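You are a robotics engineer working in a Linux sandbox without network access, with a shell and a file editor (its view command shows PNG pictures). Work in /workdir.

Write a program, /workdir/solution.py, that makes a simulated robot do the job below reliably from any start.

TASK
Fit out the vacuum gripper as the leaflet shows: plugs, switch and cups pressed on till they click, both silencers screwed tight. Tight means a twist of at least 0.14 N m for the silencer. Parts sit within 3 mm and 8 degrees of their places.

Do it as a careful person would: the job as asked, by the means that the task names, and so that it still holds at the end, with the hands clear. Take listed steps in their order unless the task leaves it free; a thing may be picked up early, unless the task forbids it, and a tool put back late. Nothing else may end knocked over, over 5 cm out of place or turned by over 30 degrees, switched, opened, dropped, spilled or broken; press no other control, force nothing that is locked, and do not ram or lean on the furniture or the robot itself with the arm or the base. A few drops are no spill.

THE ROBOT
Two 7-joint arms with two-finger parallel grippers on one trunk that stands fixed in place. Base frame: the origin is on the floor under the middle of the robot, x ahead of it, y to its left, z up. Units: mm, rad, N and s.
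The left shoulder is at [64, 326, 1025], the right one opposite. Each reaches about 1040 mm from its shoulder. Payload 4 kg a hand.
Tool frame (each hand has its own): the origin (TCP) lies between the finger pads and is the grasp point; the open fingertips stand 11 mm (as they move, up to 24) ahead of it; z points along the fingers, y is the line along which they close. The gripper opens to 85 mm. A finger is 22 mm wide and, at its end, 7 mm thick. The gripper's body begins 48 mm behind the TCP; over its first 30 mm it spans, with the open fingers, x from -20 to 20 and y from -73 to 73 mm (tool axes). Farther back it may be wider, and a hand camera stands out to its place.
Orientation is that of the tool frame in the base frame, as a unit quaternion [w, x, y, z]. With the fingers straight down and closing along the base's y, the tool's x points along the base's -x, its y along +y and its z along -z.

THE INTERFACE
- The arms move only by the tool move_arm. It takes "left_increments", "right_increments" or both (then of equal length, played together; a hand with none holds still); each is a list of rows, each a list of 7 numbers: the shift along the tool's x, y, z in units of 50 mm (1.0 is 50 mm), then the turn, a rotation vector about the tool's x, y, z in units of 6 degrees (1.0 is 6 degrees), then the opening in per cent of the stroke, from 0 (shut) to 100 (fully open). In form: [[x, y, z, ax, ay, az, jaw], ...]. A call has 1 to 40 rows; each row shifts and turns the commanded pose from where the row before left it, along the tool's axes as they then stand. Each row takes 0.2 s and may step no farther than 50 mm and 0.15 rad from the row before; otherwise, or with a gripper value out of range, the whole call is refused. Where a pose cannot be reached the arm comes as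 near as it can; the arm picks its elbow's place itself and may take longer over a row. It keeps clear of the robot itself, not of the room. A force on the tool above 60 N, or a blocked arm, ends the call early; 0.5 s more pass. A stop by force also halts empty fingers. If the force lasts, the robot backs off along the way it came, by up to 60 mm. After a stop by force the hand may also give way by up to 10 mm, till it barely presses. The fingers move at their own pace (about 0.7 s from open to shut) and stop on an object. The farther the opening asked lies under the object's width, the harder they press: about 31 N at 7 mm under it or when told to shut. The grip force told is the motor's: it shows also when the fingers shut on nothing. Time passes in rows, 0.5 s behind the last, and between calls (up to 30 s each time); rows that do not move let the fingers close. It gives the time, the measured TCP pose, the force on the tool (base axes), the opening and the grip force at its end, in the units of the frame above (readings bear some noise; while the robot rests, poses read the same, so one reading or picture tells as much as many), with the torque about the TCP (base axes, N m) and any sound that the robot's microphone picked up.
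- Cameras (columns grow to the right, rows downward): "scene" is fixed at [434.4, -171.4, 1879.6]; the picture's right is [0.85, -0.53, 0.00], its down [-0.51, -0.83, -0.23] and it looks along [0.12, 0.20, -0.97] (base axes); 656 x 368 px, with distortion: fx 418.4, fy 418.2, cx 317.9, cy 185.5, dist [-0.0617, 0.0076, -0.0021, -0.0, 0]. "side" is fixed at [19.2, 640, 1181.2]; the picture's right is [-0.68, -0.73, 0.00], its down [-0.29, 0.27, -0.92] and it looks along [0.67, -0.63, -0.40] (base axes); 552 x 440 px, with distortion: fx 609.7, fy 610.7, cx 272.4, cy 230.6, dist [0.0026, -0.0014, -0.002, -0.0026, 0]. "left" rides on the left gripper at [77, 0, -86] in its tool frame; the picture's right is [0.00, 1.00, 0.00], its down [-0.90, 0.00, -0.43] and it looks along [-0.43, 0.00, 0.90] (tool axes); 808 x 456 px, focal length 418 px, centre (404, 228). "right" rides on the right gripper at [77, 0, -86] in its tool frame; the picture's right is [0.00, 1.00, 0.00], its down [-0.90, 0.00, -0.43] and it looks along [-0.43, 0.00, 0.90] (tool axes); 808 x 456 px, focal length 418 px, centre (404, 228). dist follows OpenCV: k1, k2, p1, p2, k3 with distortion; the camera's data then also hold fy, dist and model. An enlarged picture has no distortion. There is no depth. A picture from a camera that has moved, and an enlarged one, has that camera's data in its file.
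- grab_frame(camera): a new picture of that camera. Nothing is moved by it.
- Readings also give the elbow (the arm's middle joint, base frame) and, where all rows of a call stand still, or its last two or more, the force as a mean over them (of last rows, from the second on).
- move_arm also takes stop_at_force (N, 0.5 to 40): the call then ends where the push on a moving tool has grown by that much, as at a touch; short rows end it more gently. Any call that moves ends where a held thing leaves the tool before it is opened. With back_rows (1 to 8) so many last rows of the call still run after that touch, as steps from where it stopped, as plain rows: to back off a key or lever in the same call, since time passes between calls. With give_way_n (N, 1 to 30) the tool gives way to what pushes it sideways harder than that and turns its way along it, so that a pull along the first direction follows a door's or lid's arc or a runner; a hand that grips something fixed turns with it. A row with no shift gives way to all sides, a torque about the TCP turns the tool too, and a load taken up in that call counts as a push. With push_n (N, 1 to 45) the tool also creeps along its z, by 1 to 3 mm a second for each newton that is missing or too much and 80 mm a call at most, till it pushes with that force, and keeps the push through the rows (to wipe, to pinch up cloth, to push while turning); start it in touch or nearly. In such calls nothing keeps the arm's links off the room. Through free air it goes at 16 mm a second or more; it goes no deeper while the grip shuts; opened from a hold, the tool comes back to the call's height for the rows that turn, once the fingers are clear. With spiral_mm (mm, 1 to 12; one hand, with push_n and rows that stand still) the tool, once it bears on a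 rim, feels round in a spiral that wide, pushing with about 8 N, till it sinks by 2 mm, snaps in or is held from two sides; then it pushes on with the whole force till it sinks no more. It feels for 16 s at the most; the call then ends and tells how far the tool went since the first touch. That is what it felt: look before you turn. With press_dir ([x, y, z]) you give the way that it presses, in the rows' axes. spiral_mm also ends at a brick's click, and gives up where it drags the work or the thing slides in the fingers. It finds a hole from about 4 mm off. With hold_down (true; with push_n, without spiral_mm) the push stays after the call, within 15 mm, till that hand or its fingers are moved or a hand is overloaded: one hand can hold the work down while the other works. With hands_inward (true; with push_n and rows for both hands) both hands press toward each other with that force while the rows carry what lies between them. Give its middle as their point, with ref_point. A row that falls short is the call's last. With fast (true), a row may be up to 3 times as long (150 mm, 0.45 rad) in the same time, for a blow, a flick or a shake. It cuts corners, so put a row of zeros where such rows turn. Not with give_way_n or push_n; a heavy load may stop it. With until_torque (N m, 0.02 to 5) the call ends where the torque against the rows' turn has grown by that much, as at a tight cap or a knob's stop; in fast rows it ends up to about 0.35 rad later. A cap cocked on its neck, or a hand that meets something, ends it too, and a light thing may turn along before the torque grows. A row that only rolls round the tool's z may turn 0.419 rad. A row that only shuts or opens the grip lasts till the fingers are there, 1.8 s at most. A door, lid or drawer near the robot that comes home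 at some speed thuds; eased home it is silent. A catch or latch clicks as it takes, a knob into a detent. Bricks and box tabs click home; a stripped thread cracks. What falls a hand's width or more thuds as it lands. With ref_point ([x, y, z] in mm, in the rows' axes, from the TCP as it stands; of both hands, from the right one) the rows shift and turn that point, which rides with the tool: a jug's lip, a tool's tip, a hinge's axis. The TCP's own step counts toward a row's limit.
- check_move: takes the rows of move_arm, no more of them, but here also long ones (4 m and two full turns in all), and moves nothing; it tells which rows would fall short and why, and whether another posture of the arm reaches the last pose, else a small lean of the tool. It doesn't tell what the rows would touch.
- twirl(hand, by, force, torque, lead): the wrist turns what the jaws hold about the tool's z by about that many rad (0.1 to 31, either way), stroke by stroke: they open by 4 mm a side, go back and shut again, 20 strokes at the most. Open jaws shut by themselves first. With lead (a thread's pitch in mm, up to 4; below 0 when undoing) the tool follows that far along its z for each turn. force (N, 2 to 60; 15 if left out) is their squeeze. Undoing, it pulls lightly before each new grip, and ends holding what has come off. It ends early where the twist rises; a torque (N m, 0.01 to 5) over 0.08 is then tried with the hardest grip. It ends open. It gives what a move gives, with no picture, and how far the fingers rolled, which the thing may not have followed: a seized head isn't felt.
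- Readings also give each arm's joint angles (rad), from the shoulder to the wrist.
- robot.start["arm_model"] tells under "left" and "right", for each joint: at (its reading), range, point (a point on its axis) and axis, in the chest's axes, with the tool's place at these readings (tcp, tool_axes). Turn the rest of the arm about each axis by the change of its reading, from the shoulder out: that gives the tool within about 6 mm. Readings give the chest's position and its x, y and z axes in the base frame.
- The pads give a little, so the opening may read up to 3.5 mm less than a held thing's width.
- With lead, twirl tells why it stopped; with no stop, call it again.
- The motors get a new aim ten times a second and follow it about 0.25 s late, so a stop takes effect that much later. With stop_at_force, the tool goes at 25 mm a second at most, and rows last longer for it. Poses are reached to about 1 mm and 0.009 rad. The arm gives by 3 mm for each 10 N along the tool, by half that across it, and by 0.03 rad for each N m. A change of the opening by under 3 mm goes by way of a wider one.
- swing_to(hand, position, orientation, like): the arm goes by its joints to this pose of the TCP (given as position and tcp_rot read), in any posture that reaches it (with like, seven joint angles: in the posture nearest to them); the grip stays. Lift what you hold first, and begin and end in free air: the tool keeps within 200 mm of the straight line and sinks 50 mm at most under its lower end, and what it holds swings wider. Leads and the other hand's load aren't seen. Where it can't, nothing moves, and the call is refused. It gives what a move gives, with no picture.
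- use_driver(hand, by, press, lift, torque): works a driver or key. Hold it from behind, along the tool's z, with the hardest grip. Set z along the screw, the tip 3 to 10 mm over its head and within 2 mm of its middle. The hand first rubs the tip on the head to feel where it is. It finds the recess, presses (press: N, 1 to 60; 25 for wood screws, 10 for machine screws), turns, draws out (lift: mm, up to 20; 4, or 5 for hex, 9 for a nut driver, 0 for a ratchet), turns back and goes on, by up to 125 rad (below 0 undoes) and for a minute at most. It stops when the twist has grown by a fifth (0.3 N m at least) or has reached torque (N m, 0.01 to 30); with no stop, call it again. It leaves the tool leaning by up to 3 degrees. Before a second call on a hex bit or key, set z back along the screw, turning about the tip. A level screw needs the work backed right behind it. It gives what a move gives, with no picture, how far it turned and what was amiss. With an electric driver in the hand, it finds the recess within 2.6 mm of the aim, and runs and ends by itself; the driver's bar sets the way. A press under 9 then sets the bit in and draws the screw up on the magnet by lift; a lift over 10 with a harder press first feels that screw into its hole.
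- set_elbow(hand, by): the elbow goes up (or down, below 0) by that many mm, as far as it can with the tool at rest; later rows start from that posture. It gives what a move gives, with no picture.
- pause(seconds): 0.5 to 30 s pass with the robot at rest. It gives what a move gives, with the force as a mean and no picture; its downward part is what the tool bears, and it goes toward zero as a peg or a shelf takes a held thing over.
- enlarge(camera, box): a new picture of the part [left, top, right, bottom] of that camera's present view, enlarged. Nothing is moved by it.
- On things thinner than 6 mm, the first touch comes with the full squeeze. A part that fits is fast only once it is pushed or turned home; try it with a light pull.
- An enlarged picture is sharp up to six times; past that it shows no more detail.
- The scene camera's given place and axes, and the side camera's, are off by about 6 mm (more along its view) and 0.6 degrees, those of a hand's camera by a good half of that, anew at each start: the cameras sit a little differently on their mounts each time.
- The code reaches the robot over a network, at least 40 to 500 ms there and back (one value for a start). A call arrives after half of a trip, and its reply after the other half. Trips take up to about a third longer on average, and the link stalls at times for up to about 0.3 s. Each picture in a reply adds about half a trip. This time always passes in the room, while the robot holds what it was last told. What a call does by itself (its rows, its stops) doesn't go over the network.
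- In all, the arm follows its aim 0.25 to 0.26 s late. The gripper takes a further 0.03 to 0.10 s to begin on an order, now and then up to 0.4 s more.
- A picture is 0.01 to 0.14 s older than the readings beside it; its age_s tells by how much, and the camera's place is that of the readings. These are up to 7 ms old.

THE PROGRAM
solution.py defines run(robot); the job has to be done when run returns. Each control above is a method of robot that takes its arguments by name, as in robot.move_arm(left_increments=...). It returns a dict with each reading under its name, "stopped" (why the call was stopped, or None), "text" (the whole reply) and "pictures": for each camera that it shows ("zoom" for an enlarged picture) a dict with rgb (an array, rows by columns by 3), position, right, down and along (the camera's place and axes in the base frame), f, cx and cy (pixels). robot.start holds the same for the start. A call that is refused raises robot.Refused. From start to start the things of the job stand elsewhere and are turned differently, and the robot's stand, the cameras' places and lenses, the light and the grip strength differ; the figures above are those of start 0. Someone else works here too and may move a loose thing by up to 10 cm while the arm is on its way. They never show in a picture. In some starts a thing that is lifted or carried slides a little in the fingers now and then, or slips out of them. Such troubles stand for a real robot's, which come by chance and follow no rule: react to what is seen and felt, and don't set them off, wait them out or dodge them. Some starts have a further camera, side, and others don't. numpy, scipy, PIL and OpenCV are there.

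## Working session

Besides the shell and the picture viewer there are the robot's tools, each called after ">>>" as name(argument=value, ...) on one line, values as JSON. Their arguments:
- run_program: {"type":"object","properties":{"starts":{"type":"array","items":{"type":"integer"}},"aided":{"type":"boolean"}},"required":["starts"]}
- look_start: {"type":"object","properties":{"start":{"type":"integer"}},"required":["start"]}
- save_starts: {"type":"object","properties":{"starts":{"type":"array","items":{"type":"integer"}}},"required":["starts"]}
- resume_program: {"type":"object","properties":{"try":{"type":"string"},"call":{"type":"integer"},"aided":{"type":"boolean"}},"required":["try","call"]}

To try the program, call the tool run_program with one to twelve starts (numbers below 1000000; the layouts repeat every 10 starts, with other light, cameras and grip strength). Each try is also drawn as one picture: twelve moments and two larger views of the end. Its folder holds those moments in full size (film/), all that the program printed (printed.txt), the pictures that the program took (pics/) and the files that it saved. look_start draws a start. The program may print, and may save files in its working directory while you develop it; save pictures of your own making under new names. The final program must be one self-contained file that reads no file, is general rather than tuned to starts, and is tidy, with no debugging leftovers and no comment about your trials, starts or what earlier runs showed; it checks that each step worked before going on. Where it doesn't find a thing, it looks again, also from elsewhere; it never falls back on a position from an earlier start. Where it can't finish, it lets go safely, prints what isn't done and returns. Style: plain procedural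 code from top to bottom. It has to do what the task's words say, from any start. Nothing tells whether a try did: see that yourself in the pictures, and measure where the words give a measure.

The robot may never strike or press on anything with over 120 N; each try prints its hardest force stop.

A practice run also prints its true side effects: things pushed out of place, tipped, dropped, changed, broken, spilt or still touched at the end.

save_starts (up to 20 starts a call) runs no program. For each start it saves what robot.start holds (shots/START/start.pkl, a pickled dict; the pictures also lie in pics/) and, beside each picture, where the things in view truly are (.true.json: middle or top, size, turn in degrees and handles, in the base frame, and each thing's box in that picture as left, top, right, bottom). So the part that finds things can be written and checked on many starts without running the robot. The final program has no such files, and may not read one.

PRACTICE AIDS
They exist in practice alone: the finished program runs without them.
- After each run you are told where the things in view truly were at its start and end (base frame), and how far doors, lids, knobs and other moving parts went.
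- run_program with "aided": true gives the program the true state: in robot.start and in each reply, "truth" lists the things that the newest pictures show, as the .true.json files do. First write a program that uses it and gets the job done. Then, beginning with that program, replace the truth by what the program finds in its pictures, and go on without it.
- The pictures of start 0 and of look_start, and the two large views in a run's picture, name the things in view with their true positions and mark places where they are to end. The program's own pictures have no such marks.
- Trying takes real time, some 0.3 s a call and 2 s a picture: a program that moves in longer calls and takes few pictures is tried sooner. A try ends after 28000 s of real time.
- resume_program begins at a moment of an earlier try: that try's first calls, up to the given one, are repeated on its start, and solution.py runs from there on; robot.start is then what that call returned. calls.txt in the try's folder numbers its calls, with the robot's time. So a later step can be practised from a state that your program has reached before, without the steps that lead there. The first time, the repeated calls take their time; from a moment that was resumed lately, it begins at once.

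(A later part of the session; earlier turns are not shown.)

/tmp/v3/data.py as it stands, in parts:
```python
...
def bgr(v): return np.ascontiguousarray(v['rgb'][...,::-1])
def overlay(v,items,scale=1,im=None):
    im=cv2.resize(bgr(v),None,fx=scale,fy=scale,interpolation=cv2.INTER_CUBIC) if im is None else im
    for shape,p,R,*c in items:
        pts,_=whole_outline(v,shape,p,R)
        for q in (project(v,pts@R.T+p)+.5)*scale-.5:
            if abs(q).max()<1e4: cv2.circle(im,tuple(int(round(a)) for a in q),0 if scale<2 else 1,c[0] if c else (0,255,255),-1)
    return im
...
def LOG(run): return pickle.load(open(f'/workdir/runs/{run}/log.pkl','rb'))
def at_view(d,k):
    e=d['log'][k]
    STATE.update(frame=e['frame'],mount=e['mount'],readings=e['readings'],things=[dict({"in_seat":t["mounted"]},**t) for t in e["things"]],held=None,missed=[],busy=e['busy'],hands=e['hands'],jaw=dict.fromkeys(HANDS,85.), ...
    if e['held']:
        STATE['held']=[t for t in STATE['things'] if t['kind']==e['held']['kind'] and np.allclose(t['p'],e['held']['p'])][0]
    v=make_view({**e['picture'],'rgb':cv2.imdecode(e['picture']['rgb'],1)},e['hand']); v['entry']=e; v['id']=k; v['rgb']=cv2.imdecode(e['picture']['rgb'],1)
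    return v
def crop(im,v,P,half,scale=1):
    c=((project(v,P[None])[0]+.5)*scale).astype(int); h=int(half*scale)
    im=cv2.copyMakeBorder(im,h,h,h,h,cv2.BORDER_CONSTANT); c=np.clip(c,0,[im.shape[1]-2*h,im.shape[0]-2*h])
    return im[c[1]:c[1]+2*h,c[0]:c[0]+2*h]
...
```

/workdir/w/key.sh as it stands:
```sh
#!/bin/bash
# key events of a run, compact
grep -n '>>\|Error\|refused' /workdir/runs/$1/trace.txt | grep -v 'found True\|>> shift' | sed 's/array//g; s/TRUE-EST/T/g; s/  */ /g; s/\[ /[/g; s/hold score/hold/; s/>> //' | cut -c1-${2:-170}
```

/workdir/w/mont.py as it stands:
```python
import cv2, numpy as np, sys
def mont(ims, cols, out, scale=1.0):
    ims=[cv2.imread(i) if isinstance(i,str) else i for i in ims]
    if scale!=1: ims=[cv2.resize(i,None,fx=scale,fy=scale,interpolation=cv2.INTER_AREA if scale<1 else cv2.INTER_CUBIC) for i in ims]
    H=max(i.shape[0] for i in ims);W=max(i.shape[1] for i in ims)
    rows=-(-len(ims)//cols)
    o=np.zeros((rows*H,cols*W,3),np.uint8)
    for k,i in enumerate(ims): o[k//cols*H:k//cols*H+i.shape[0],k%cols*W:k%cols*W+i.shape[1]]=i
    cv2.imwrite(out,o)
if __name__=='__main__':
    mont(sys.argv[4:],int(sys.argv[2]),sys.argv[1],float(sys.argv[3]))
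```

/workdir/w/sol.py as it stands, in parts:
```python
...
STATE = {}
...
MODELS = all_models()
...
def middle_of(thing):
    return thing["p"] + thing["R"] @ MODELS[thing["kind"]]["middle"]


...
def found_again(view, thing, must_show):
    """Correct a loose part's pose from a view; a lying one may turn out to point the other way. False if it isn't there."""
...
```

View /workdir/w/o.png

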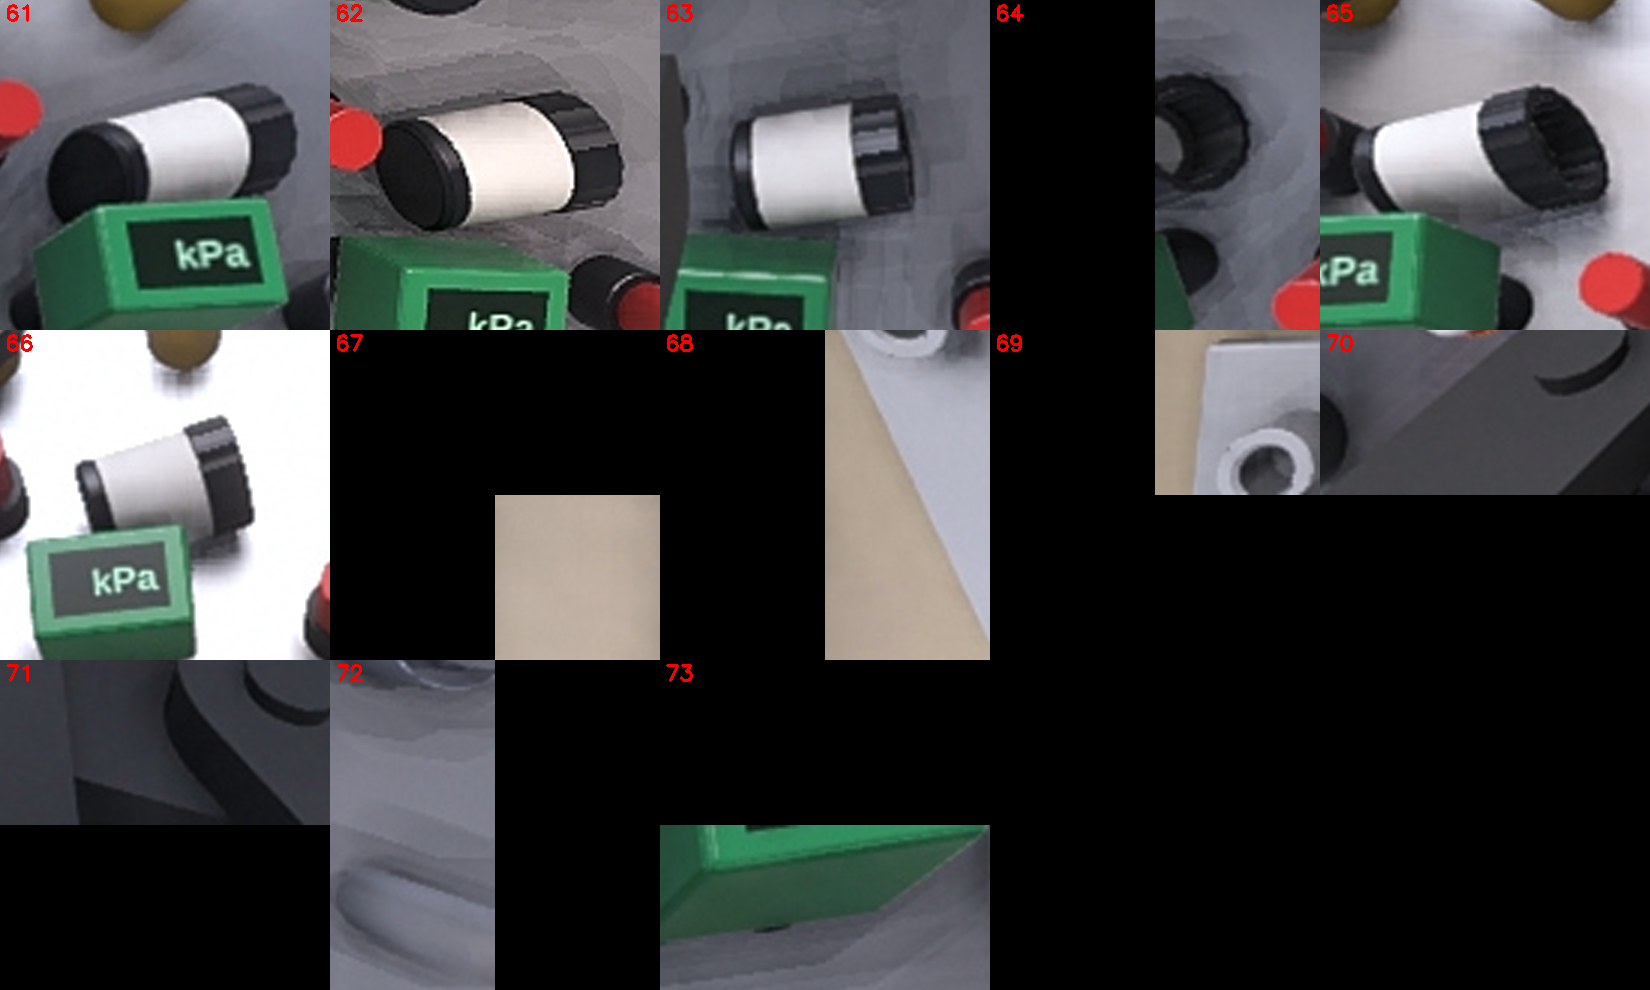

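```bash
cd /workdir; w/key.sh 021_start132 420 | grep -v "hold n\|home home\|rise" | head -40; cd w; python3 - <<'E'
from data import *
d=LOG('021_start132')
last={}
for k,e in enumerate(d['log']):
    if not e['hand']: continue
    o,A=d['frame']['right']
    for t in e['readings'].get('truth',[]):
        if 'cup' in t['name'] and 'centre' in t:
            c=A.T@(np.array(t['centre'])-o)
            if -130<c[0]<-20 and c[1]<-80:
                s=(tuple(c.round(0)),t['tilt'])
                if s not in last: last[s]=1; print(k,e['n'],c.round(),t['tilt'])
E
```

```text
50:things 14 views; missing {} lea[-62 166]:0.97 lef[-219 -13]:0.84 rig[235 -39]:0.75 cup[30 -100]:0.98 cup[-92 -115]:0.93 cup[142 -178]:0.84 plu[345 -107]:0.78 cup[380 1]:0.78 plu[-44 -90]:0.77 car[-380 -104]:0.75 swi[236 90]:0.65 car[-226 38]:0.65 sle[-313 -178]:0.89 sle[259 -142]:0.89 sil[-105 -181]:0.87 sle[-344 53]:0.87 sle[408 -56]:0.86 sil[331 86]:0.69 pin[-22 -200]:0.74 pin[-300 -118]:0.62
51:PLAN call 51 plug [50. -50. 2.] ('plug', ([-44., -90., -50.]), 'right', (0, 0), ([4. , 0. , 41.4]), 'c1.6', 'seat')
91:PLAN call 86 plug [-45. -2. 2.] ('plug', ([345., -107., -50.]), 'right', (0, -20), ([11.2, 0. , 42.2]), 'c4.3', 'seat')
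130:PLAN call 120 switch [-12. -46. 1.5] ('switch', ([236., 90., -50.]), 'right', (0, 10), ([-4.7, 0. , 38.5]), 'c0.5', 'STAGE [-20. -140. -50.]')
151:PLAN call 140 switch [-12. -46. 1.5] ('switch', ([-20., -140., -50.]), 'right', (0, 0), ([0. , 0. , 35.9]), 'c0.6', 'seat')
187:PLAN call 171 pin [-104. 0. 0.] ('pin', ([-22., -200., -50.]), 'left', (0, 10), ([-5. , 0. , 47.1]), 'c2.2', 'seat')
193:NEIGHBOUR MOVED 0.0034588550514145786 0.8906115417743324
195:PICK FAILED
209:things 7 views; missing {} lea[-62 166]:0.97 lef[-219 -13]:0.84 rig[235 -39]:0.75 cup[-92 -114]:0.95 cup[142 -178]:0.93 cup[380 1]:0.78 car[-225 38]:0.59 cup[-64 -124]L:0.68 sle[408 -56]:0.94 sle[-343 53]:0.90 sle[-314 -178]:0.90 sle[259 -142]:0.87 sil[-105 -181]:0.87 sil[331 86]:0.71 pin[-22 -200]:0.72 pin[-300 -118]:0.67 car[-380 -104]:0.53
226:things 14 views; missing {} lea[-62 166]:0.97 lef[-219 -13]:0.84 rig[235 -39]:0.75 cup[-92 -114]:0.94 cup[142 -178]:0.89 cup[380 0]:0.86 car[-379 -104]:0.78 car[-225 38]:0.58 cup[-64 -124]L:0.70 sle[-313 -178]:0.92 sle[407 -56]:0.91 sle[-343 53]:0.87 sle[259 -142]:0.84 sil[-105 -181]:0.84 sil[331 86]:0.75 pin[-22 -200]:0.74 pin[-299 -118]:0.70
227:PLAN call 219 pin [-104. 0. 0.] ('pin', ([-22., -200., -50.]), 'left', (0, 10), ([-5. , 0. , 47.1]), 'c2.2', 'seat')
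262:PLAN call 249 pin [104. 0. 0.] ('pin', ([-299., -118., -50.]), 'left', (0, 20), ([-13.9, 0. , 45.7]), 'c2.7', 'seat')
293:PLAN call 275 cartridge [-45. 48. 0.] ('cartridge', ([-225., 38., -44.]), 'left', (0, 20), ([-16.7, 0. , 55.2]), 'c2.6', 'seat')
333:PLAN call 310 cartridge [15. 48. 0.] ('cartridge', ([-379., -104., -50.]), 'left', (0, 20), ([-16.7, 0. , 55.2]), 'c2.9', 'seat')
364:PLAN call 336 silencer [-45. 48. 18.5] ('silencer', ([-105., -181., -50.]), 'left', (0, 20), ([-12. , 0. , 44.7]), 'c1.5', 'seat')
399:STROKES call 366 ('left', (0, 30), ([-17.5, 0. , 42.1]), (1.5707963267948966))
494:SCREWED True [-45. 48. 14.]
495:PLAN call 442 silencer [15. 48. 18.5] ('silencer', ([331., 86., -50.]), 'right', (0, 20), ([-12. , 0. , 44.7]), 'c1.8', 'seat')
534:STROKES call 476 ('right', (0, 20), ([-12. , 0. , 41.7]), (1.5707963267948966))
637:SCREWED True [15. 48. 14.]
638:PLAN call 557 sleeve [-100. 52. 0.] ('sleeve', ([-343., 53., -50.]), 'left', (0, 10), ([0.4, 0. , 32.9]), 'c1.9', 'seat')
683:PLAN call 597 sleeve [100. 52. 0.] ('sleeve', ([259., -142., -50.]), 'right', (0, 10), ([-3.6, 0. , 32.9]), 'c1.3', 'seat')
716:PLAN call 625 sleeve [-100. -52. 0.] ('sleeve', ([-313., -178., -50.]), 'left', (0, 0), ([0. , 0. , 30.3]), 'c0.9', 'seat')
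749:PLAN call 653 sleeve [100. -52. 0.] ('sleeve', ([407., -56., -50.]), 'right', (0, 0), ([-4. , 0. , 30.3]), 'c1.0', 'seat')
783:PLAN call 682 cup [-100. 52. 30.] ('cup', ([-92., -114., -50.]), 'right', (0, 20), ([-6.9, 0. , 41.1]), 'c1.9', 'seat')
816:PLAN call 710 cup [100. 52. 30.] ('cup', ([142., -178., -50.]), 'right', (0, 10), ([-5.6, 0. , 42.5]), 'c0.5', 'seat')
849:PLAN call 738 cup [-100. -52. 30.] ('cup', ([380., 0., -50.]), 'right', (0, 10), ([-5.6, 0. , 42.5]), 'c0.6', 'seat')
886:PLAN call 770 cup [100. -52. 30.] None
901:things 6 views; missing {} lea[-62 166]:0.97 lef[-219 -13]:0.84 rig[235 -39]:0.75 cup[-64 -124]L:0.67
902:PLAN call 790 cup [100. -52. 30.] None
1 7 [ -92. -115.  -33.] 0
33 170 [ -48. -120.  -35.] 74
104 692 [ -92. -114.  -33.] 0
```

```bash
cd /workdir; sed -n 128,196p runs/021_start132/trace.txt | cut -c1-220; cd w; python3 - <<'E'
from data import *
d=LOG('021_start132')
o,A=d['frame']['right']
tiles=[]
for k in range(24,36):
    e=d['log'][k]
    print(k,e['n'],[((A.T@(np.array(t['centre'])-o)).round(),t['tilt']) for t in e['readings'].get('truth',[]) if 'cup' in t['name'] and 'centre' in t])
    if k>=27:
        v=at_view(d,k); im=bgr(v).copy(); im=cv2.resize(im,(640,361)); cv2.putText(im,str(k),(5,20),0,.7,(0,0,255),2); tiles.append(im)
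mont(tiles,3,'/workdir/w/o.png')
E
```

```text
>> rise 1.0 score 0.75 TRUE-EST [ 0.5 -0.5 -0.5] tilt 0
  #120 t306.2 mo r [-46.4  -5.7 128.9] y-120 l-19 op 27.9 g0  F [0.5 0.1 0.1] T [ 0.    0.02 -0.03]  
>> PLAN call 120 switch [-12.  -46.    1.5] ('switch', array([236.,  90., -50.]), 'right', (0, 10), array([-4.7,  0. , 38.5]), 'c0.5', 'STAGE [ -20. -140.  -50.]')
  #121 t309.2 mo r [-46.4  -5.6 129.1] y-120 l-19 op 40.4 g0  F [-0.1  0.3  1.4] T [-0.02  0.    0.  ]  
  #122 t316.1 sw r [235.8  87.9 123.7] y91 l10 op 40.4 g0  dq [ 0.01  0.01  0.05 -0.01 -0.05  0.01  0.01]  
  view 25 call 124
>> found True switch [235.7  89.6 -50. ] score 0.77 sight 1.00 
  #125 t323.6 mo r [235.4  88.1  14.6] y90 l10 op 40.4 g0  F [ 0.3  0.3 -0.6] T [ 0.01  0.02 -0.01] {'stop_at_force': 8} 
  view 26 call 126
>> found True switch [235.3  88.9 -50. ] score 0.74 sight 1.00 
  #127 t325.5 mo r [234.2  87.   16.7] y90 l10 op 40.4 g0  F [-0.5  0.2 -0.5] T [ 0.01 -0.01  0.  ]  
  #128 t327.9 mo r [235.6  86.9 -10. ] y90 l10 op 40.4 g0  F [0.2 0.7 0.1] T [0.   0.01 0.  ] {'stop_at_force': 8} 
  #129 t329.1 mo r [235.5  87.   -9.6] y90 l10 op 27.8 g31  F [ 0.7 -0.1  0.2] T [-0.01 -0.01 -0.01]  
  view 27 call 131
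  #132 t333.7 mo r [235.   86.  123.4] y90 l10 op 27.8 g31  F [ 0.8  0.5 -1.6] T [0.   0.02 0.  ]  
  #133 t337.1 sw r [ -18.6 -142.3  125.5] y121 l10 op 27.8 g31  dq [-0.01 -0.   -0.01  0.    0.01  0.   -0.01]  
  #134 t342.7 mo r [ -17.3 -141.7   10.9] y121 l10 op 27.8 g30  F [-0.9  0.7  0.2] T [-0.01  0.01 -0.05] {'stop_at_force': 5} 
  view 28 call 136
>> hold n90 0.99 
  #137 t346.6 mo r [ -18.3 -141.8   -5.4] y121 l10 op 27.8 g30  F [ 0.6 -0.3  0.2] T [-0.03  0.    0.01] {'stop_at_force': 4} 
  #138 t349.1 mo r [ -19.2 -141.8   -9.7] y121 l10 op 27.8 g31  F [-0.1  0.3  0.2] T [ 0.    0.   -0.04] {'stop_at_force': 2.5} {'stopped': 'row 9 (right hand): TOUCH'}
  #139 t350.3 mo r [ -18.3 -141.3   -9.8] y121 l10 op 39.7 g0  F [ 0.2 -0.4 -0.9] T [ 0.01 -0.02  0.01]  
  #140 t353.3 mo r [ -20.3 -142.1  125.6] y121 l10 op 39.7 g0  F [-0.3  0.3  0. ] T [-0.02 -0.02  0.01]  
>> PLAN call 140 switch [-12.  -46.    1.5] ('switch', array([ -20., -140.,  -50.]), 'right', (0, 0), array([ 0. ,  0. , 35.9]), 'c0.6', 'seat')
  #141 t355.5 mo r [ -20.2 -142.   125.4] y121 l10 op 39.7 g0  F [ 0.   0.  -0.1] T [0.01 0.02 0.  ]  
  #142 t357.4 sw r [ -19.9 -140.   120.6] y121 l0 op 39.7 g0  dq [-0.01 -0.   -0.01 -0.    0.01 -0.   -0.  ]  
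  view 29 call 144
>> found True switch [ -21.  -139.5  -50. ] score 0.80 sight 1.00 
  #145 t364.9 mo r [ -21.1 -139.5   12.4] y122 l0 op 39.7 g0  F [ 0.8 -0.1  1. ] T [ 0.    0.04 -0.02] {'stop_at_force': 8} 
  view 30 call 146
>> found True switch [ -20.6 -140.5  -50. ] score 0.76 sight 1.00 
  #147 t366.8 mo r [ -20.9 -140.4   15.4] y121 l0 op 39.7 g0  F [ 0.8 -0.1  0.8] T [-0.01  0.   -0.01]  
  #148 t369.4 mo r [ -20.7 -140.8  -11.6] y121 l0 op 39.7 g0  F [ 0.5  0.5 -0.6] T [-0.01 -0.02  0.01] {'stop_at_force': 8} 
  #149 t370.6 mo r [ -20.7 -140.8  -11.5] y121 l0 op 27.9 g31  F [1.1 0.2 0. ] T [-0.03  0.02  0.03]  
  view 31 call 151
  #152 t375.2 mo r [ -20.5 -140.9  122.7] y121 l0 op 27.9 g31  F [ 0.1 -0.1 -0.2] T [0.   0.02 0.04]  
  #153 t382.1 sw r [-12.5 -46.4 123.5] y-0 l-0 op 27.9 g31  dq [ 0.   -0.    0.03  0.   -0.03 -0.    0.01]  
  #154 t385.5 mo r [-10.8 -45.3  62.3] y0 l-0 op 27.9 g31  F [-0.4  0.6 -0.6] T [0.02 0.01 0.01] {'stop_at_force': 5} 
  view 32 call 156
>> hold n90 0.88 
>> shift [-0.27  0.43] met 0.60
  #157 t389.2 mo r [-12.  -45.3  54.4] y0 l-0 op 27.9 g31  F [-0.7 -0.2 -1.1] T [ 0.01 -0.02 -0.01] {'stop_at_force': 5} 
  #158 t390.4 mo r [-13.1 -45.5  55.5] y-0 l0 op 27.9 g31  F [ 0.1 -1.3 -1.3] T [-0.03  0.01  0.01]  
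  #159 t391.6 mo r [-12.5 -46.5  55.5] y-0 l-0 op 27.9 g31  F [ 0.2  0.2 -0.1] T [-0.03 -0.01 -0.02]  
  #160 t392.8 mo r [-13.  -45.6  54.9] y0 l-0 op 27.9 g31  F [-0.7  0.6 -1. ] T [-0.   -0.02  0.01]  
  #161 t396.0 mo r [-11.9 -46.1  40.7] y-0 l-0 op 27.9 g31  F [ 1.1 -3.   1.1] T [-0.05 -0.05 -0.03] {'stop_at_force': 4} 
  #162 t397.1 mo r [-11.9 -46.1  40.6] y-0 l-0 op 27.9 g31  F [ 1.4 -3.4  3.5] T [-0.08 -0.07 -0.05]  
  #163 t398.3 mo r [-11.9 -46.2  40.5] y-0 l-0 op 27.9 g31  F [ 1.8 -3.2  3.7] T [-0.09 -0.03 -0.03]  
  #164 t399.6 mo r [-12.  -46.6  39.5] y-0 l-0 op 27.9 g31  F [ 1.7 -2.5  4.1] T [-0.06 -0.04  0.01]  {'heard': 'snap'}
>> home home depth 12.0 off [ 0.5 -1.  -0.5] ['snap']
  #165 t400.8 mo r [-12.  -46.6  39.5] y-0 l0 op 27.9 g31  F [ 0.6 -2.1  2.9] T [-0.06 -0.04  0.  ]  
  #166 t401.9 mo r [-12.  -46.6  39.5] y-0 l0 op 27.9 g30  F [ 1.3 -0.8  2.9] T [-0.05 -0.02  0.  ]  
  #167 t403.1 mo r [-12.  -46.7  39.5] y-0 l-0 op 27.9 g31  F [-1.3  1.8  0.5] T [-0.02 -0.01  0.01]  
  #168 t404.3 mo r [-11.5 -47.9  39.5] y-0 l-0 op 40.3 g0  F [-0.1  0.4  1. ] T [ 0.01 -0.    0.  ]  
  #169 t406.1 mo r [-11.  -46.9  69.5] y-0 l-0 op 40.3 g0  F [-1.   0.1  0.4] T [ 0.04 -0.02  0.  ]  
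  view 33 call 170
>> shift [0.11 0.37] met 0.53
>> rise 1.0 score 0.69 
  #171 t408.6 mo r [-11.9 -45.9 122.4] y-0 l-0 op 40.3 g0  F [ 0.8 -0.4  0.7] T [ 0.02 -0.01  0.  ]  
>> PLAN call 171 pin [-104.    0.    0.] ('pin', array([ -22., -200.,  -50.]), 'left', (0, 10), array([-5. ,  0. , 47.1]), 'c2.2', 'seat')
  #172 t415.0 mo l [-537.6 -300.8  345.2] y116 l6 op 24.1 g0  F [ 0.5  1.1 -0.1] T [-0.    0.03 -0.02]  
  #173 t421.8 sw r [ 469.2 -300.   344.7] y64 l6 op 40.3 g0  dq [-0.01  0.   -0.01 -0.01  0.    0.    0.  ]  
  #174 t425.6 sw l [ -23.7 -203.   131.6] y60 l10 op 24.1 g0  dq [-0.01  0.   -0.01  0.    0.01 -0.   -0.01]  
  view 34 call 176
>> found True pin [ -22.7 -199.9  -50. ] score 0.70 sight 1.00 TRUE-EST [ 0.7 -0.8  0.3] tilt 0
>> NEIGHBOUR MOVED 0.0034588550514145786 0.8906115417743324
  #177 t429.1 mo l [ -24.  -202.8  131.9] y60 l10 op 24.1 g0  F [0.4 0.1 0. ] T [-0.02 -0.02  0.  ]  
>> PICK FAILED
  #178 t432.6 sw l [-261.2 -182.5  225.7] y96 l36 op 24.1 g0  dq [ 0.05 -0.    0.06  0.   -0.02 -0.01  0.03]  
24 119 [(array([ -92., -115.,  -33.]), 0), (array([  30., -101.,  -33.]), 0), (array([381.,  -1., -33.]), 0), (array([ 142., -179.,  -33.]), 0)]
25 124 [(array([ -92., -115.,  -33.]), 0), (array([  30., -101.,  -33.]), 0), (array([381.,  -1., -33.]), 0), (array([ 142., -179.,  -33.]), 0)]
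26 126 [(array([ -92., -115.,  -33.]), 0), (array([  30., -101.,  -33.]), 0), (array([381.,  -1., -33.]), 0), (array([ 142., -179.,  -33.]), 0)]
27 131 [(array([ -92., -115.,  -33.]), 0), (array([  30., -101.,  -33.]), 0), (array([381.,  -1., -33.]), 0), (array([ 142., -179.,  -33.]), 0)]
28 136 [(array([ -92., -115.,  -33.]), 0), (array([  30., -101.,  -33.]), 0), (array([381.,  -1., -33.]), 0), (array([ 142., -179.,  -33.]), 0)]
29 144 [(array([ -92., -115.,  -33.]), 0), (array([  30., -101.,  -33.]), 0), (array([381.,  -1., -33.]), 0), (array([ 142., -179.,  -33.]), 0)]
30 146 [(array([ -92., -115.,  -33.]), 0), (array([  30., -101.,  -33.]), 0), (array([381.,  -1., -33.]), 0), (array([ 142., -179.,  -33.]), 0)]
31 151 [(array([ -92., -115.,  -33.]), 0), (array([  30., -101.,  -33.]), 0), (array([381.,  -1., -33.]), 0), (array([ 142., -179.,  -33.]), 0)]
32 156 [(array([ -92., -115.,  -33.]), 0), (array([  30., -101.,  -33.]), 0), (array([381.,  -1., -33.]), 0), (array([ 142., -179.,  -33.]), 0)]
33 170 [(array([ -92., -115.,  -33.]), 0), (array([ -48., -120.,  -35.]), 74), (array([381.,  -1., -33.]), 0), (array([ 142., -179.,  -33.]), 0)]
34 176 [(array([ -92., -115.,  -33.]), 0), (array([ -48., -120.,  -35.]), 74), (array([381.,  -1., -33.]), 0), (array([ 142., -179.,  -33.]), 0)]
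35 180 [(array([ -92., -115.,  -33.]), 0), (array([ -48., -120.,  -35.]), 74), (array([381.,  -1., -33.]), 0), (array([ 142., -179.,  -33.]), 0)]
```

View /workdir/w/o.png

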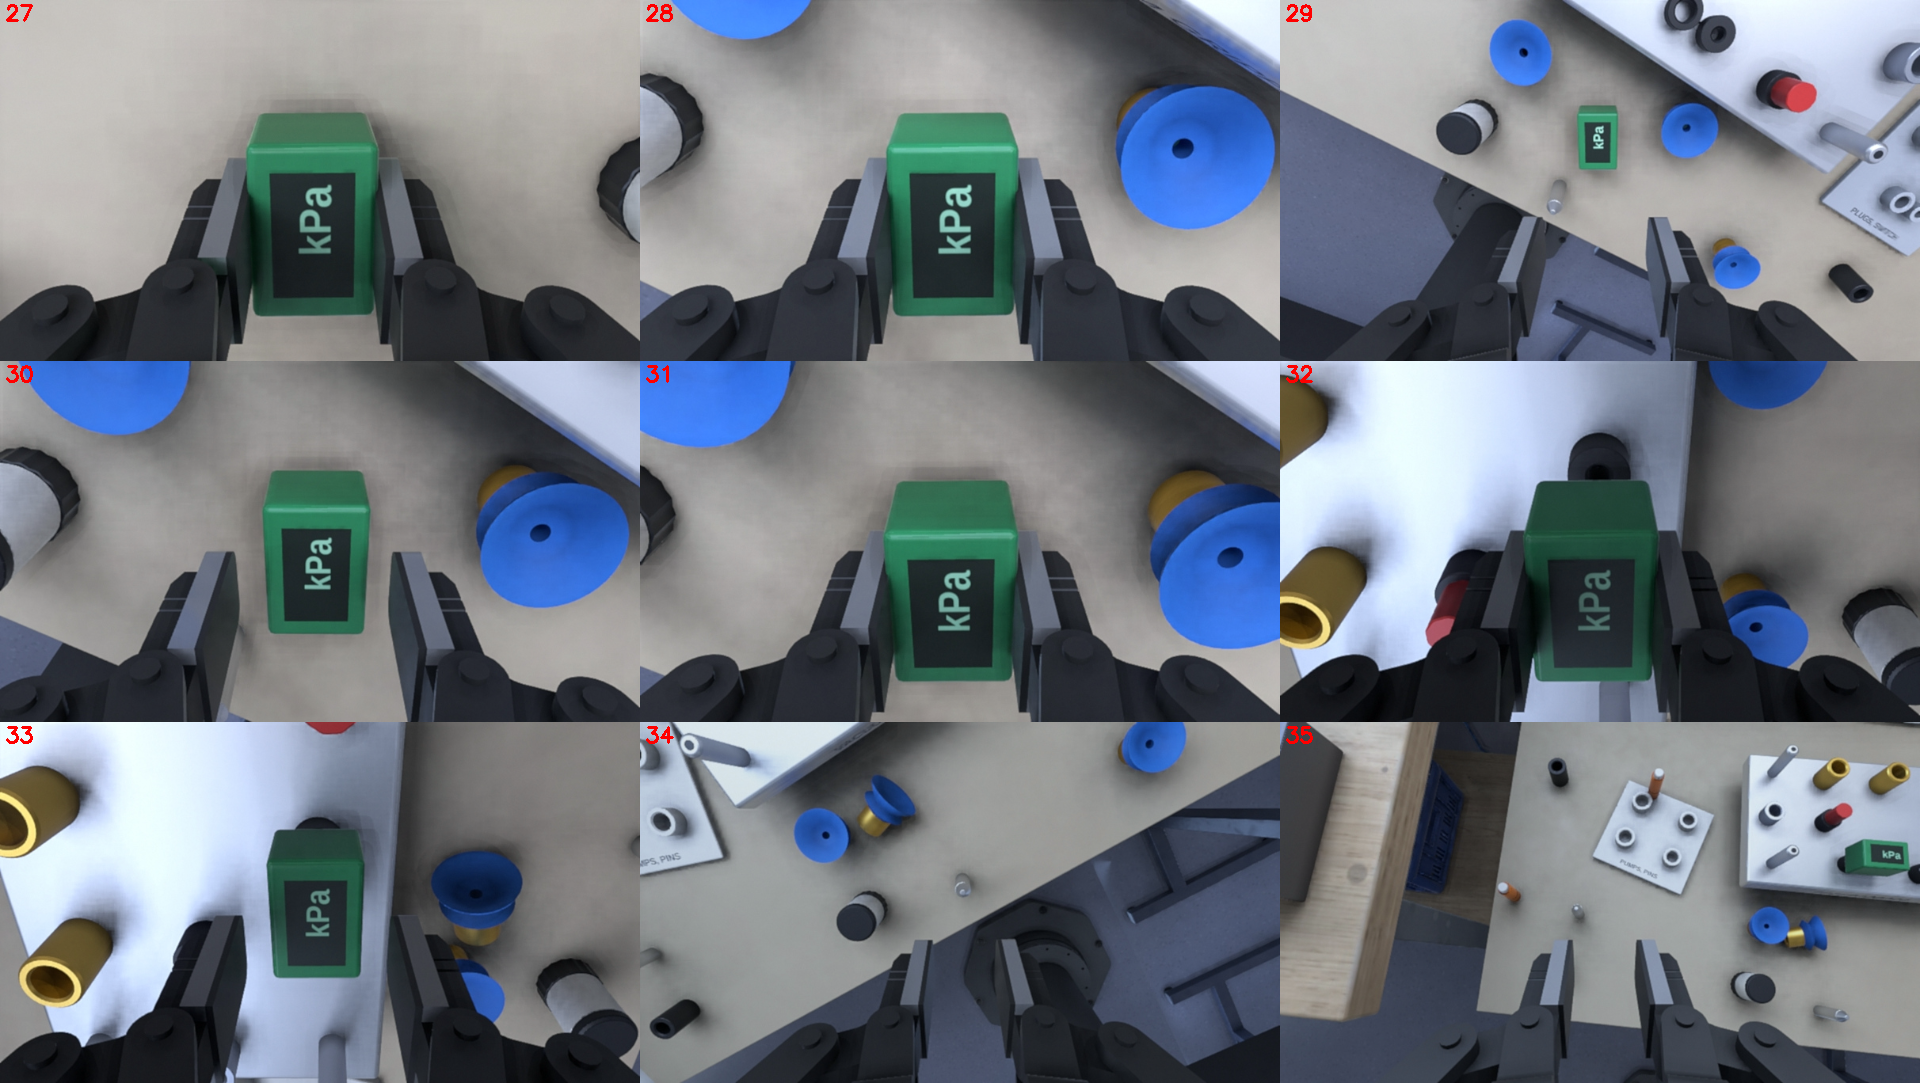

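```bash
cd /workdir; for r in 130 135 136; do echo == $r; w/key.sh 021_start$r 200 | awk '{a[NR]=$0} END{for(i=1;i<=NR;i++){f=0; for(j=i-1;j<=i+2;j++) if(a[j]~/STAGE|LOST|SLID|FAILED|NEIGH|False|home None|home part|caught|refused/) f=1; if(f) print a[i]}}'; done
```

```text
== 130
99:rise -0.5 score 0.83 T [0.2 1.3 -0.3] tilt 0
101:PLAN call 100 plug [-45. -2. 2.] ('plug', ([454., -152., -50.]), 'right', (0, -38), ([8.9, 0. , 39. ]), 'c7.8', 'seat')
109:found False plug [453.2 -151.7 -50. ] score 0.00 sight 1.00 T [41. 43.9 -7.3] tilt 90
112:PICK FAILED
127:things 7 views; missing {} lea[-79 211]:0.94 lef[-234 -39]:0.91 rig[242 -39]:0.78 cup[-238 -140]:0.89 car[-109 -139]:0.81 cup[381 -23]:0.80 car[-303 -132]:0.80 cup[226 -166]:0.60 plu[505 -99]L:0.6
144:things 14 views; missing {} lea[-79 211]:0.94 lef[-234 -39]:0.91 rig[242 -39]:0.78 cup[-238 -140]:0.92 cup[227 -166]:0.87 cup[381 -23]:0.85 car[-109 -139]:0.82 car[-303 -132]:0.81 cup[-343 -187]:0
145:PLAN call 152 plug [-45. -2. 2.] ('plug', ([504., -98., -42.]), 'right', ('ends', 1), ([4. , 15. , 20.7]), 'c7.1', 'STAGE [13. -147. -42.]')
161:hold n90 0.79 T [-1.1 -0.6 0.6] tilt 88
166:PLAN call 172 plug [-45. -2. 2.] ('plug', ([13., -146., -42.]), 'left', (0, 38), ([-8.9, 0. , 39. ]), 'c8.9', 'seat')
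181: !! swing_to refused it found no way there; nothing moved
186:hold n90 0.71 T [0.2 -0.2 2.6] tilt 3
202:home home depth 12 off [0.4 1.4 -2. ] ['snap']
208:rise -2.0 score 0.87 T [-0. 1.5 -0.1] tilt 0
210:PLAN call 210 switch [-12. -46. 1.5] ('switch', ([307., 8., -36.]), 'right', (1, -90), ([23. , 0. , 13.4]), 'c1.9', 'STAGE [11. -144. -36.]')
226:hold n90 0.40 SLID 0.89 [0. 0. 3.] turn 0.0 
231:PLAN call 230 switch [-12. -46. 1.5] ('switch', ([12., -144., -36.]), 'right', (1, -38), ([8.6, 0. , 31.6]), 'c4.9', 'STAGE [120. -160. -50.]')
247:hold n90 0.78 
== 135
178:home home depth 16 off [0. 0.3 -0.2] []
185:rise -0.5 score 0.55 T [1.2 -0.1 0.1] tilt 0
187:PLAN call 168 pin [104. 0. 0.] ('pin', ([-263., -22., -44.]), 'right', (0, 90), ([-15. , 0. , 22.5]), 'c2.9', 'STAGE [-180. 143. -44.]')
196:PICK FAILED
197:PLAN call 175 pin [104. 0. 0.] ('pin', ([-267., 23., -45.]), 'right', (0, -38), ([9.9, 0. , 43.4]), 'c9.5', 'seat')
202:PICK FAILED
203:PLAN call 179 pin [104. 0. 0.] ('pin', ([-263., -22., -45.]), 'right', (0, 90), ([-15. , 0. , 22.5]), 'c3.0', 'STAGE [-180. 143. -44.]')
219:hold n90 0.47 T [-0.4 0.3 0.1] tilt 92
224:PLAN call 199 pin [104. 0. 0.] ('pin', ([-180., 144., -44.]), 'right', (0, 52), ([-14.9, 0. , 38.4]), 'c7.6', 'STAGE [240. 140. -50.]')
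240:hold n90 0.54 T [0.2 -0.4 1.9] tilt 1
326:home home depth 26 off [0.6 -0. -0.6] []
333:rise 0.0 score 0.77 T [1.7 -0.1 0.1] tilt 0
335:PLAN call 299 cartridge [15. 48. 0.] ('cartridge', ([-273., -170., -42.]), 'right', (0, 90), ([-18. , 0. , 22.5]), 'c2.2', 'STAGE [-180. 146. -43.]')
351:hold n90 0.81 T [-0.1 0.6 -0.4] tilt 92
356:PLAN call 319 cartridge [15. 48. 0.] ('cartridge', ([-179., 146., -43.]), 'right', (0, 52), ([-25.2, 0. , 45.3]), 'c6.7', 'STAGE [240. 140. -50.]')
372:hold n90 0.80 T [-0.1 -0.6 2.4] tilt 1
635:rise 0.5 score 0.80 T [1.5 0.2 0.1] tilt 0
637:PLAN call 540 sleeve [100. 52. 0.] ('sleeve', ([426., 45., -50.]), 'right', (0, 0), ([0. , 0. , 30.3]), 'c0.1', 'seat')
651:TRAVEL FAILED
653:LOST sleeve
658:rise None score 0.03 T [114.8 35.8 -49.9] tilt 0
== 136
83:home home depth 12 off [0.6 -0.1 -0.1] ['snap']
89:rise 0.5 score 0.88 T [0.7 -0.4 -0.4] tilt 0
91:PLAN call 82 switch [-12. -46. 1.5] ('switch', ([209., -116., -29.]), 'right', (2, -90), ([23. , 0. , 14.9]), 'c0.3', 'STAGE [-207. 136. -29.]')
106:hold n90 0.82 
267:rise -0.5 score 0.67 T [0.8 -0.2 -0.4] tilt 0
269:PLAN call 234 silencer [-45. 48. 18.5] ('silencer', ([-270., 56., -50.]), 'right', (0, 0), ([0. , 0. , 43.8]), 'c0.0', 'seat')
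276:found False silencer [-270.2 56.7 -50. ] score 0.03 sight 1.00 T [-32.8 48.5 -0.4] tilt 0
278:PICK FAILED
291:things 7 views; missing {} lea[58 199]:1.02 lef[-235 -39]:0.88 rig[251 -50]:0.71 cup[-245 -147]:0.91 cup[-53 -96]:0.89 cup[-337 -19]:0.84 cup[391 -89]:0.83 sil[-304 105]:0.88 sle[210 145]:0.85 sle
690:rise -1.5 score 0.82 T [0.7 0.1 -0.4] tilt 0
692:PLAN call 579 cup [-100. -52. 30.] ('cup', ([-337., -19., -50.]), 'right', (0, 0), ([0., 0., 40.]), 'c0.0', 'seat')
705:TRAVEL FAILED
707:LOST cup
711:rise None score 0.00 T [1.3 104.1 -0.4] tilt 0
724:things 6 views; missing {} lea[58 199]:1.02 lef[-235 -39]:0.88 rig[251 -50]:0.71 cup[391 -89]:0.83 cup[-178 79]L:0.68
725:PLAN call 612 cup [-100. -52. 30.] ('cup', ([391., -89., -50.]), 'right', (0, -20), ([10.9, 0. , 41.1]), 'c1.8', 'seat')
738:LOST cup
739:PICK FAILED
743:rise None score 0.00 T [1.3 104.1 -0.4] tilt 0
789:home home depth 12 off [1.9 -0.2 0.1] ['snap']
795:rise 0.0 score 0.74 T [0.6 0.1 -0.4] tilt 0
797:PLAN call 679 cup [100. -52. 30.] ('cup', ([339., -128., -16.]), 'right', (0, 135), ([-2.8, 0. , 15.4]), 'c5.9', 'STAGE [272. 106. -33.]')
813:hold n90 0.32 T [0.1 -0.2 -5. ] tilt 97
818:PLAN call 699 cup [100. -52. 30.] ('cup', ([272., 106., -39.]), 'right', (0, 90), ([-32., 0., 14.]), 'c1.0', 'STAGE [-197. 136. -39.]')
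834:hold n90 0.87 T [-0. 0.1 -0.9] tilt 77
839:PLAN call 719 cup [100. -52. 30.] ('cup', ([-197., 137., -39.]), 'right', (0, -20), ([6.9, 0. , 41.1]), 'c2.9', 'seat')
854: !! swing_to refused it found no way there; nothing moved
859:hold n90 0.77 T [0.3 -0.1 -0.8] tilt 1
```

```bash
cd /workdir; sed -n 187,222p runs/021_start135/trace.txt | cut -c1-200; cd w; cat > f2.py <<'E'
from data import *
import sol
d=LOG('021_start135'); tiles=[]
_r=sol.refined; got=[]
def rr(*a,**k):
    got.append(_r(*a,**k)); return got[-1]
sol.refined=rr
for j in map(int,sys.argv[1:]):
    v=at_view(d,j); t=min((t for t in STATE['things'] if t['kind']=='pin'),key=lambda t:np.linalg.norm(t['p']-[-263,0,-44]))
    got.clear(); found_again(v,t,False); print(j,[(round(g['score'],2),round(g['sight'],2),g['R'][:,2].round(1)) for g in got])
    z=3 if v['f']<500 else 1
    for g in got:
        tiles.append(cv2.resize(crop(overlay(v,[(MODELS['pin']['shape'],g['p'],g['R'])],z),v,middle_of(g),150/z,z),(450,450)))
mont(tiles,4,'o.png')
E
```

```text
>> PLAN call 168 pin [104.   0.   0.] ('pin', array([-263.,  -22.,  -44.]), 'right', (0, 90), array([-15. ,   0. ,  22.5]), 'c2.9', 'STAGE [-180.  143.  -44.]')
  #169 t381.1 mo r [-104.7   -0.   130. ] y120 l0 op 23.5 g0  F [ 0.4 -0.2 -0.3] T [0.   0.01 0.  ]  
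  #170 t384.0 sw r [-264.5   -6.9  113.2] y95 l0 op 23.5 g0  dq [ 0.01 -0.    0.04  0.01 -0.03 -0.01  0.02]  
  view 31 call 172
>> found True pin [-263.4  -21.4  -44.1] score 0.51 sight 1.00 TRUE-EST [0.2 0.8 0.1] tilt 90
  #173 t392.2 mo r [-265.7   -6.3   -7.6] y94 l0 op 23.5 g0  F [ 0.4 -0.6  0.4] T [ 0.03 -0.01 -0.02] {'stop_at_force': 8} 
  view 32 call 174
>> found True pin [-267.4   23.3  -44.5] score 0.62 sight 1.00 TRUE-EST [0.6 1.9 0.1] tilt 90
  #175 t395.7 mo r [-263.6   -7.3  113.8] y95 l0 op 23.5 g0  F [-0.4  0.1 -0.3] T [ 0.03 -0.01  0.02]  
>> PICK FAILED
>> PLAN call 175 pin [104.   0.   0.] ('pin', array([-267.,   23.,  -45.]), 'right', (0, -38), array([ 9.9,  0. , 43.4]), 'c9.5', 'seat')
  #176 t397.5 mo r [-263.5   -7.3  113.9] y95 l0 op 23.5 g0  F [ 1.2  1.2 -0.3] T [ 0.01 -0.   -0.01]  
  #177 t402.6 sw r [-263.9  -16.8  111. ] y95 l51 op 23.5 g0  dq [ 0.02 -0.    0.04 -0.01 -0.03 -0.02  0.02]  
  view 33 call 179
>> found True pin [-263.2  -21.8  -44.5] score 0.73 sight 0.92 TRUE-EST [0.7 1.2 0.1] tilt 90
>> PICK FAILED
>> PLAN call 179 pin [104.   0.   0.] ('pin', array([-263.,  -22.,  -45.]), 'right', (0, 90), array([-15. ,   0. ,  22.5]), 'c3.0', 'STAGE [-180.  143.  -44.]')
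  #180 t412.9 mo r [-263.7  -16.5  110.9] y95 l51 op 23.5 g0  F [ 0.4  0.1 -1. ] T [-0.   -0.01  0.04]  
  #181 t418.0 sw r [-264.6   -7.9  113.6] y95 l1 op 23.5 g0  dq [ 0.    0.    0.01 -0.01 -0.01  0.01 -0.  ]  
  view 34 call 183
>> found True pin [-262.5  -21.5  -44.6] score 0.51 sight 1.00 TRUE-EST [-0.6  0.8  0.1] tilt 90
  #184 t426.2 mo r [-264.6   -6.8   -6.7] y94 l2 op 23.5 g0  F [-0.6  0.5  0.5] T [-0.01  0.01  0.  ] {'stop_at_force': 8} 
  view 35 call 185
>> found True pin [-263.3  -21.3  -44.8] score 0.64 sight 1.00 TRUE-EST [0.7 0.7 0.1] tilt 90
  #186 t428.1 mo r [-264.7   -6.7   -7.3] y95 l2 op 23.5 g0  F [ 0.8  0.1 -0.4] T [ 0.01  0.03 -0.04]  
  #187 t430.0 mo r [-263.3   -6.7  -22.3] y95 l2 op 23.5 g0  F [-0.1  0.1 -0.6] T [-0.01 -0.03  0.  ] {'stop_at_force': 8} 
  #188 t431.2 mo r [-263.2   -6.8  -22.2] y95 l2 op 11.8 g40  F [-0.4  0.4 -0.3] T [-0.02 -0.01  0.  ]  
  view 36 call 190
  #191 t436.0 mo r [-262.6   -6.7  114.3] y95 l1 op 11.8 g40  F [ 0.1 -0.5 -1. ] T [0.   0.01 0.02]  
  #192 t446.5 sw r [-180.   128.3  113.2] y-90 l-0 op 11.8 g40  dq [-0.01  0.   -0.05 -0.01  0.04  0.   -0.01]  
  #193 t452.1 mo r [-179.2  127.1   -1. ] y-90 l-0 op 11.8 g39  F [-0.2  0.1 -0.4] T [0.03 0.01 0.01] {'stop_at_force': 5} 
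  view 37 call 195
>> hold n90 0.47 TRUE-EST [-0.4  0.3  0.1] tilt 92
  #196 t455.8 mo r [-179.9  127.5  -18.3] y-90 l-0 op 11.8 g40  F [ 0.4 -0.1  0. ] T [-0.01  0.01  0.02] {'stop_at_force': 4} 
  #197 t458.3 mo r [-179.8  128.3  -21.2] y-90 l-0 op 11.8 g39  F [-0.3 -0.1  1.6] T [-0.01 -0.03  0.01] {'stop_at_force': 2.5} {'stopped': 'row 8 (right hand): TOUCH'}
  #198 t459.5 mo r [-179.8  128.2  -21.2] y-90 l-0 op 24.8 g0  F [-0.5 -0.1  0.2] T [ 0.02 -0.01  0.04]  
```

```bash
cd /workdir/w; python3 f2.py 31 32 33 34 35
```

```text
31 [(np.float64(0.63), np.float64(1.0), array([-0.1,  1. ,  0. ])), (np.float64(0.49), np.float64(1.0), array([ 0., -1., -0.]))]
32 [(np.float64(0.45), np.float64(1.0), array([-0.2,  1. ,  0. ])), (np.float64(0.58), np.float64(1.0), array([ 0.1, -1. ,  0. ]))]
33 [(np.float64(0.61), np.float64(0.96), array([ 0.1, -1. ,  0. ])), (np.float64(0.71), np.float64(0.92), array([-0.1,  1. ,  0. ]))]
34 [(np.float64(0.59), np.float64(1.0), array([-0.1,  1. ,  0. ])), (np.float64(0.54), np.float64(1.0), array([ 0.1, -1. ,  0. ]))]
35 [(np.float64(0.8), np.float64(1.0), array([-0.1,  1. ,  0. ])), (np.float64(0.61), np.float64(1.0), array([ 0.1, -1. ,  0. ]))]
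```

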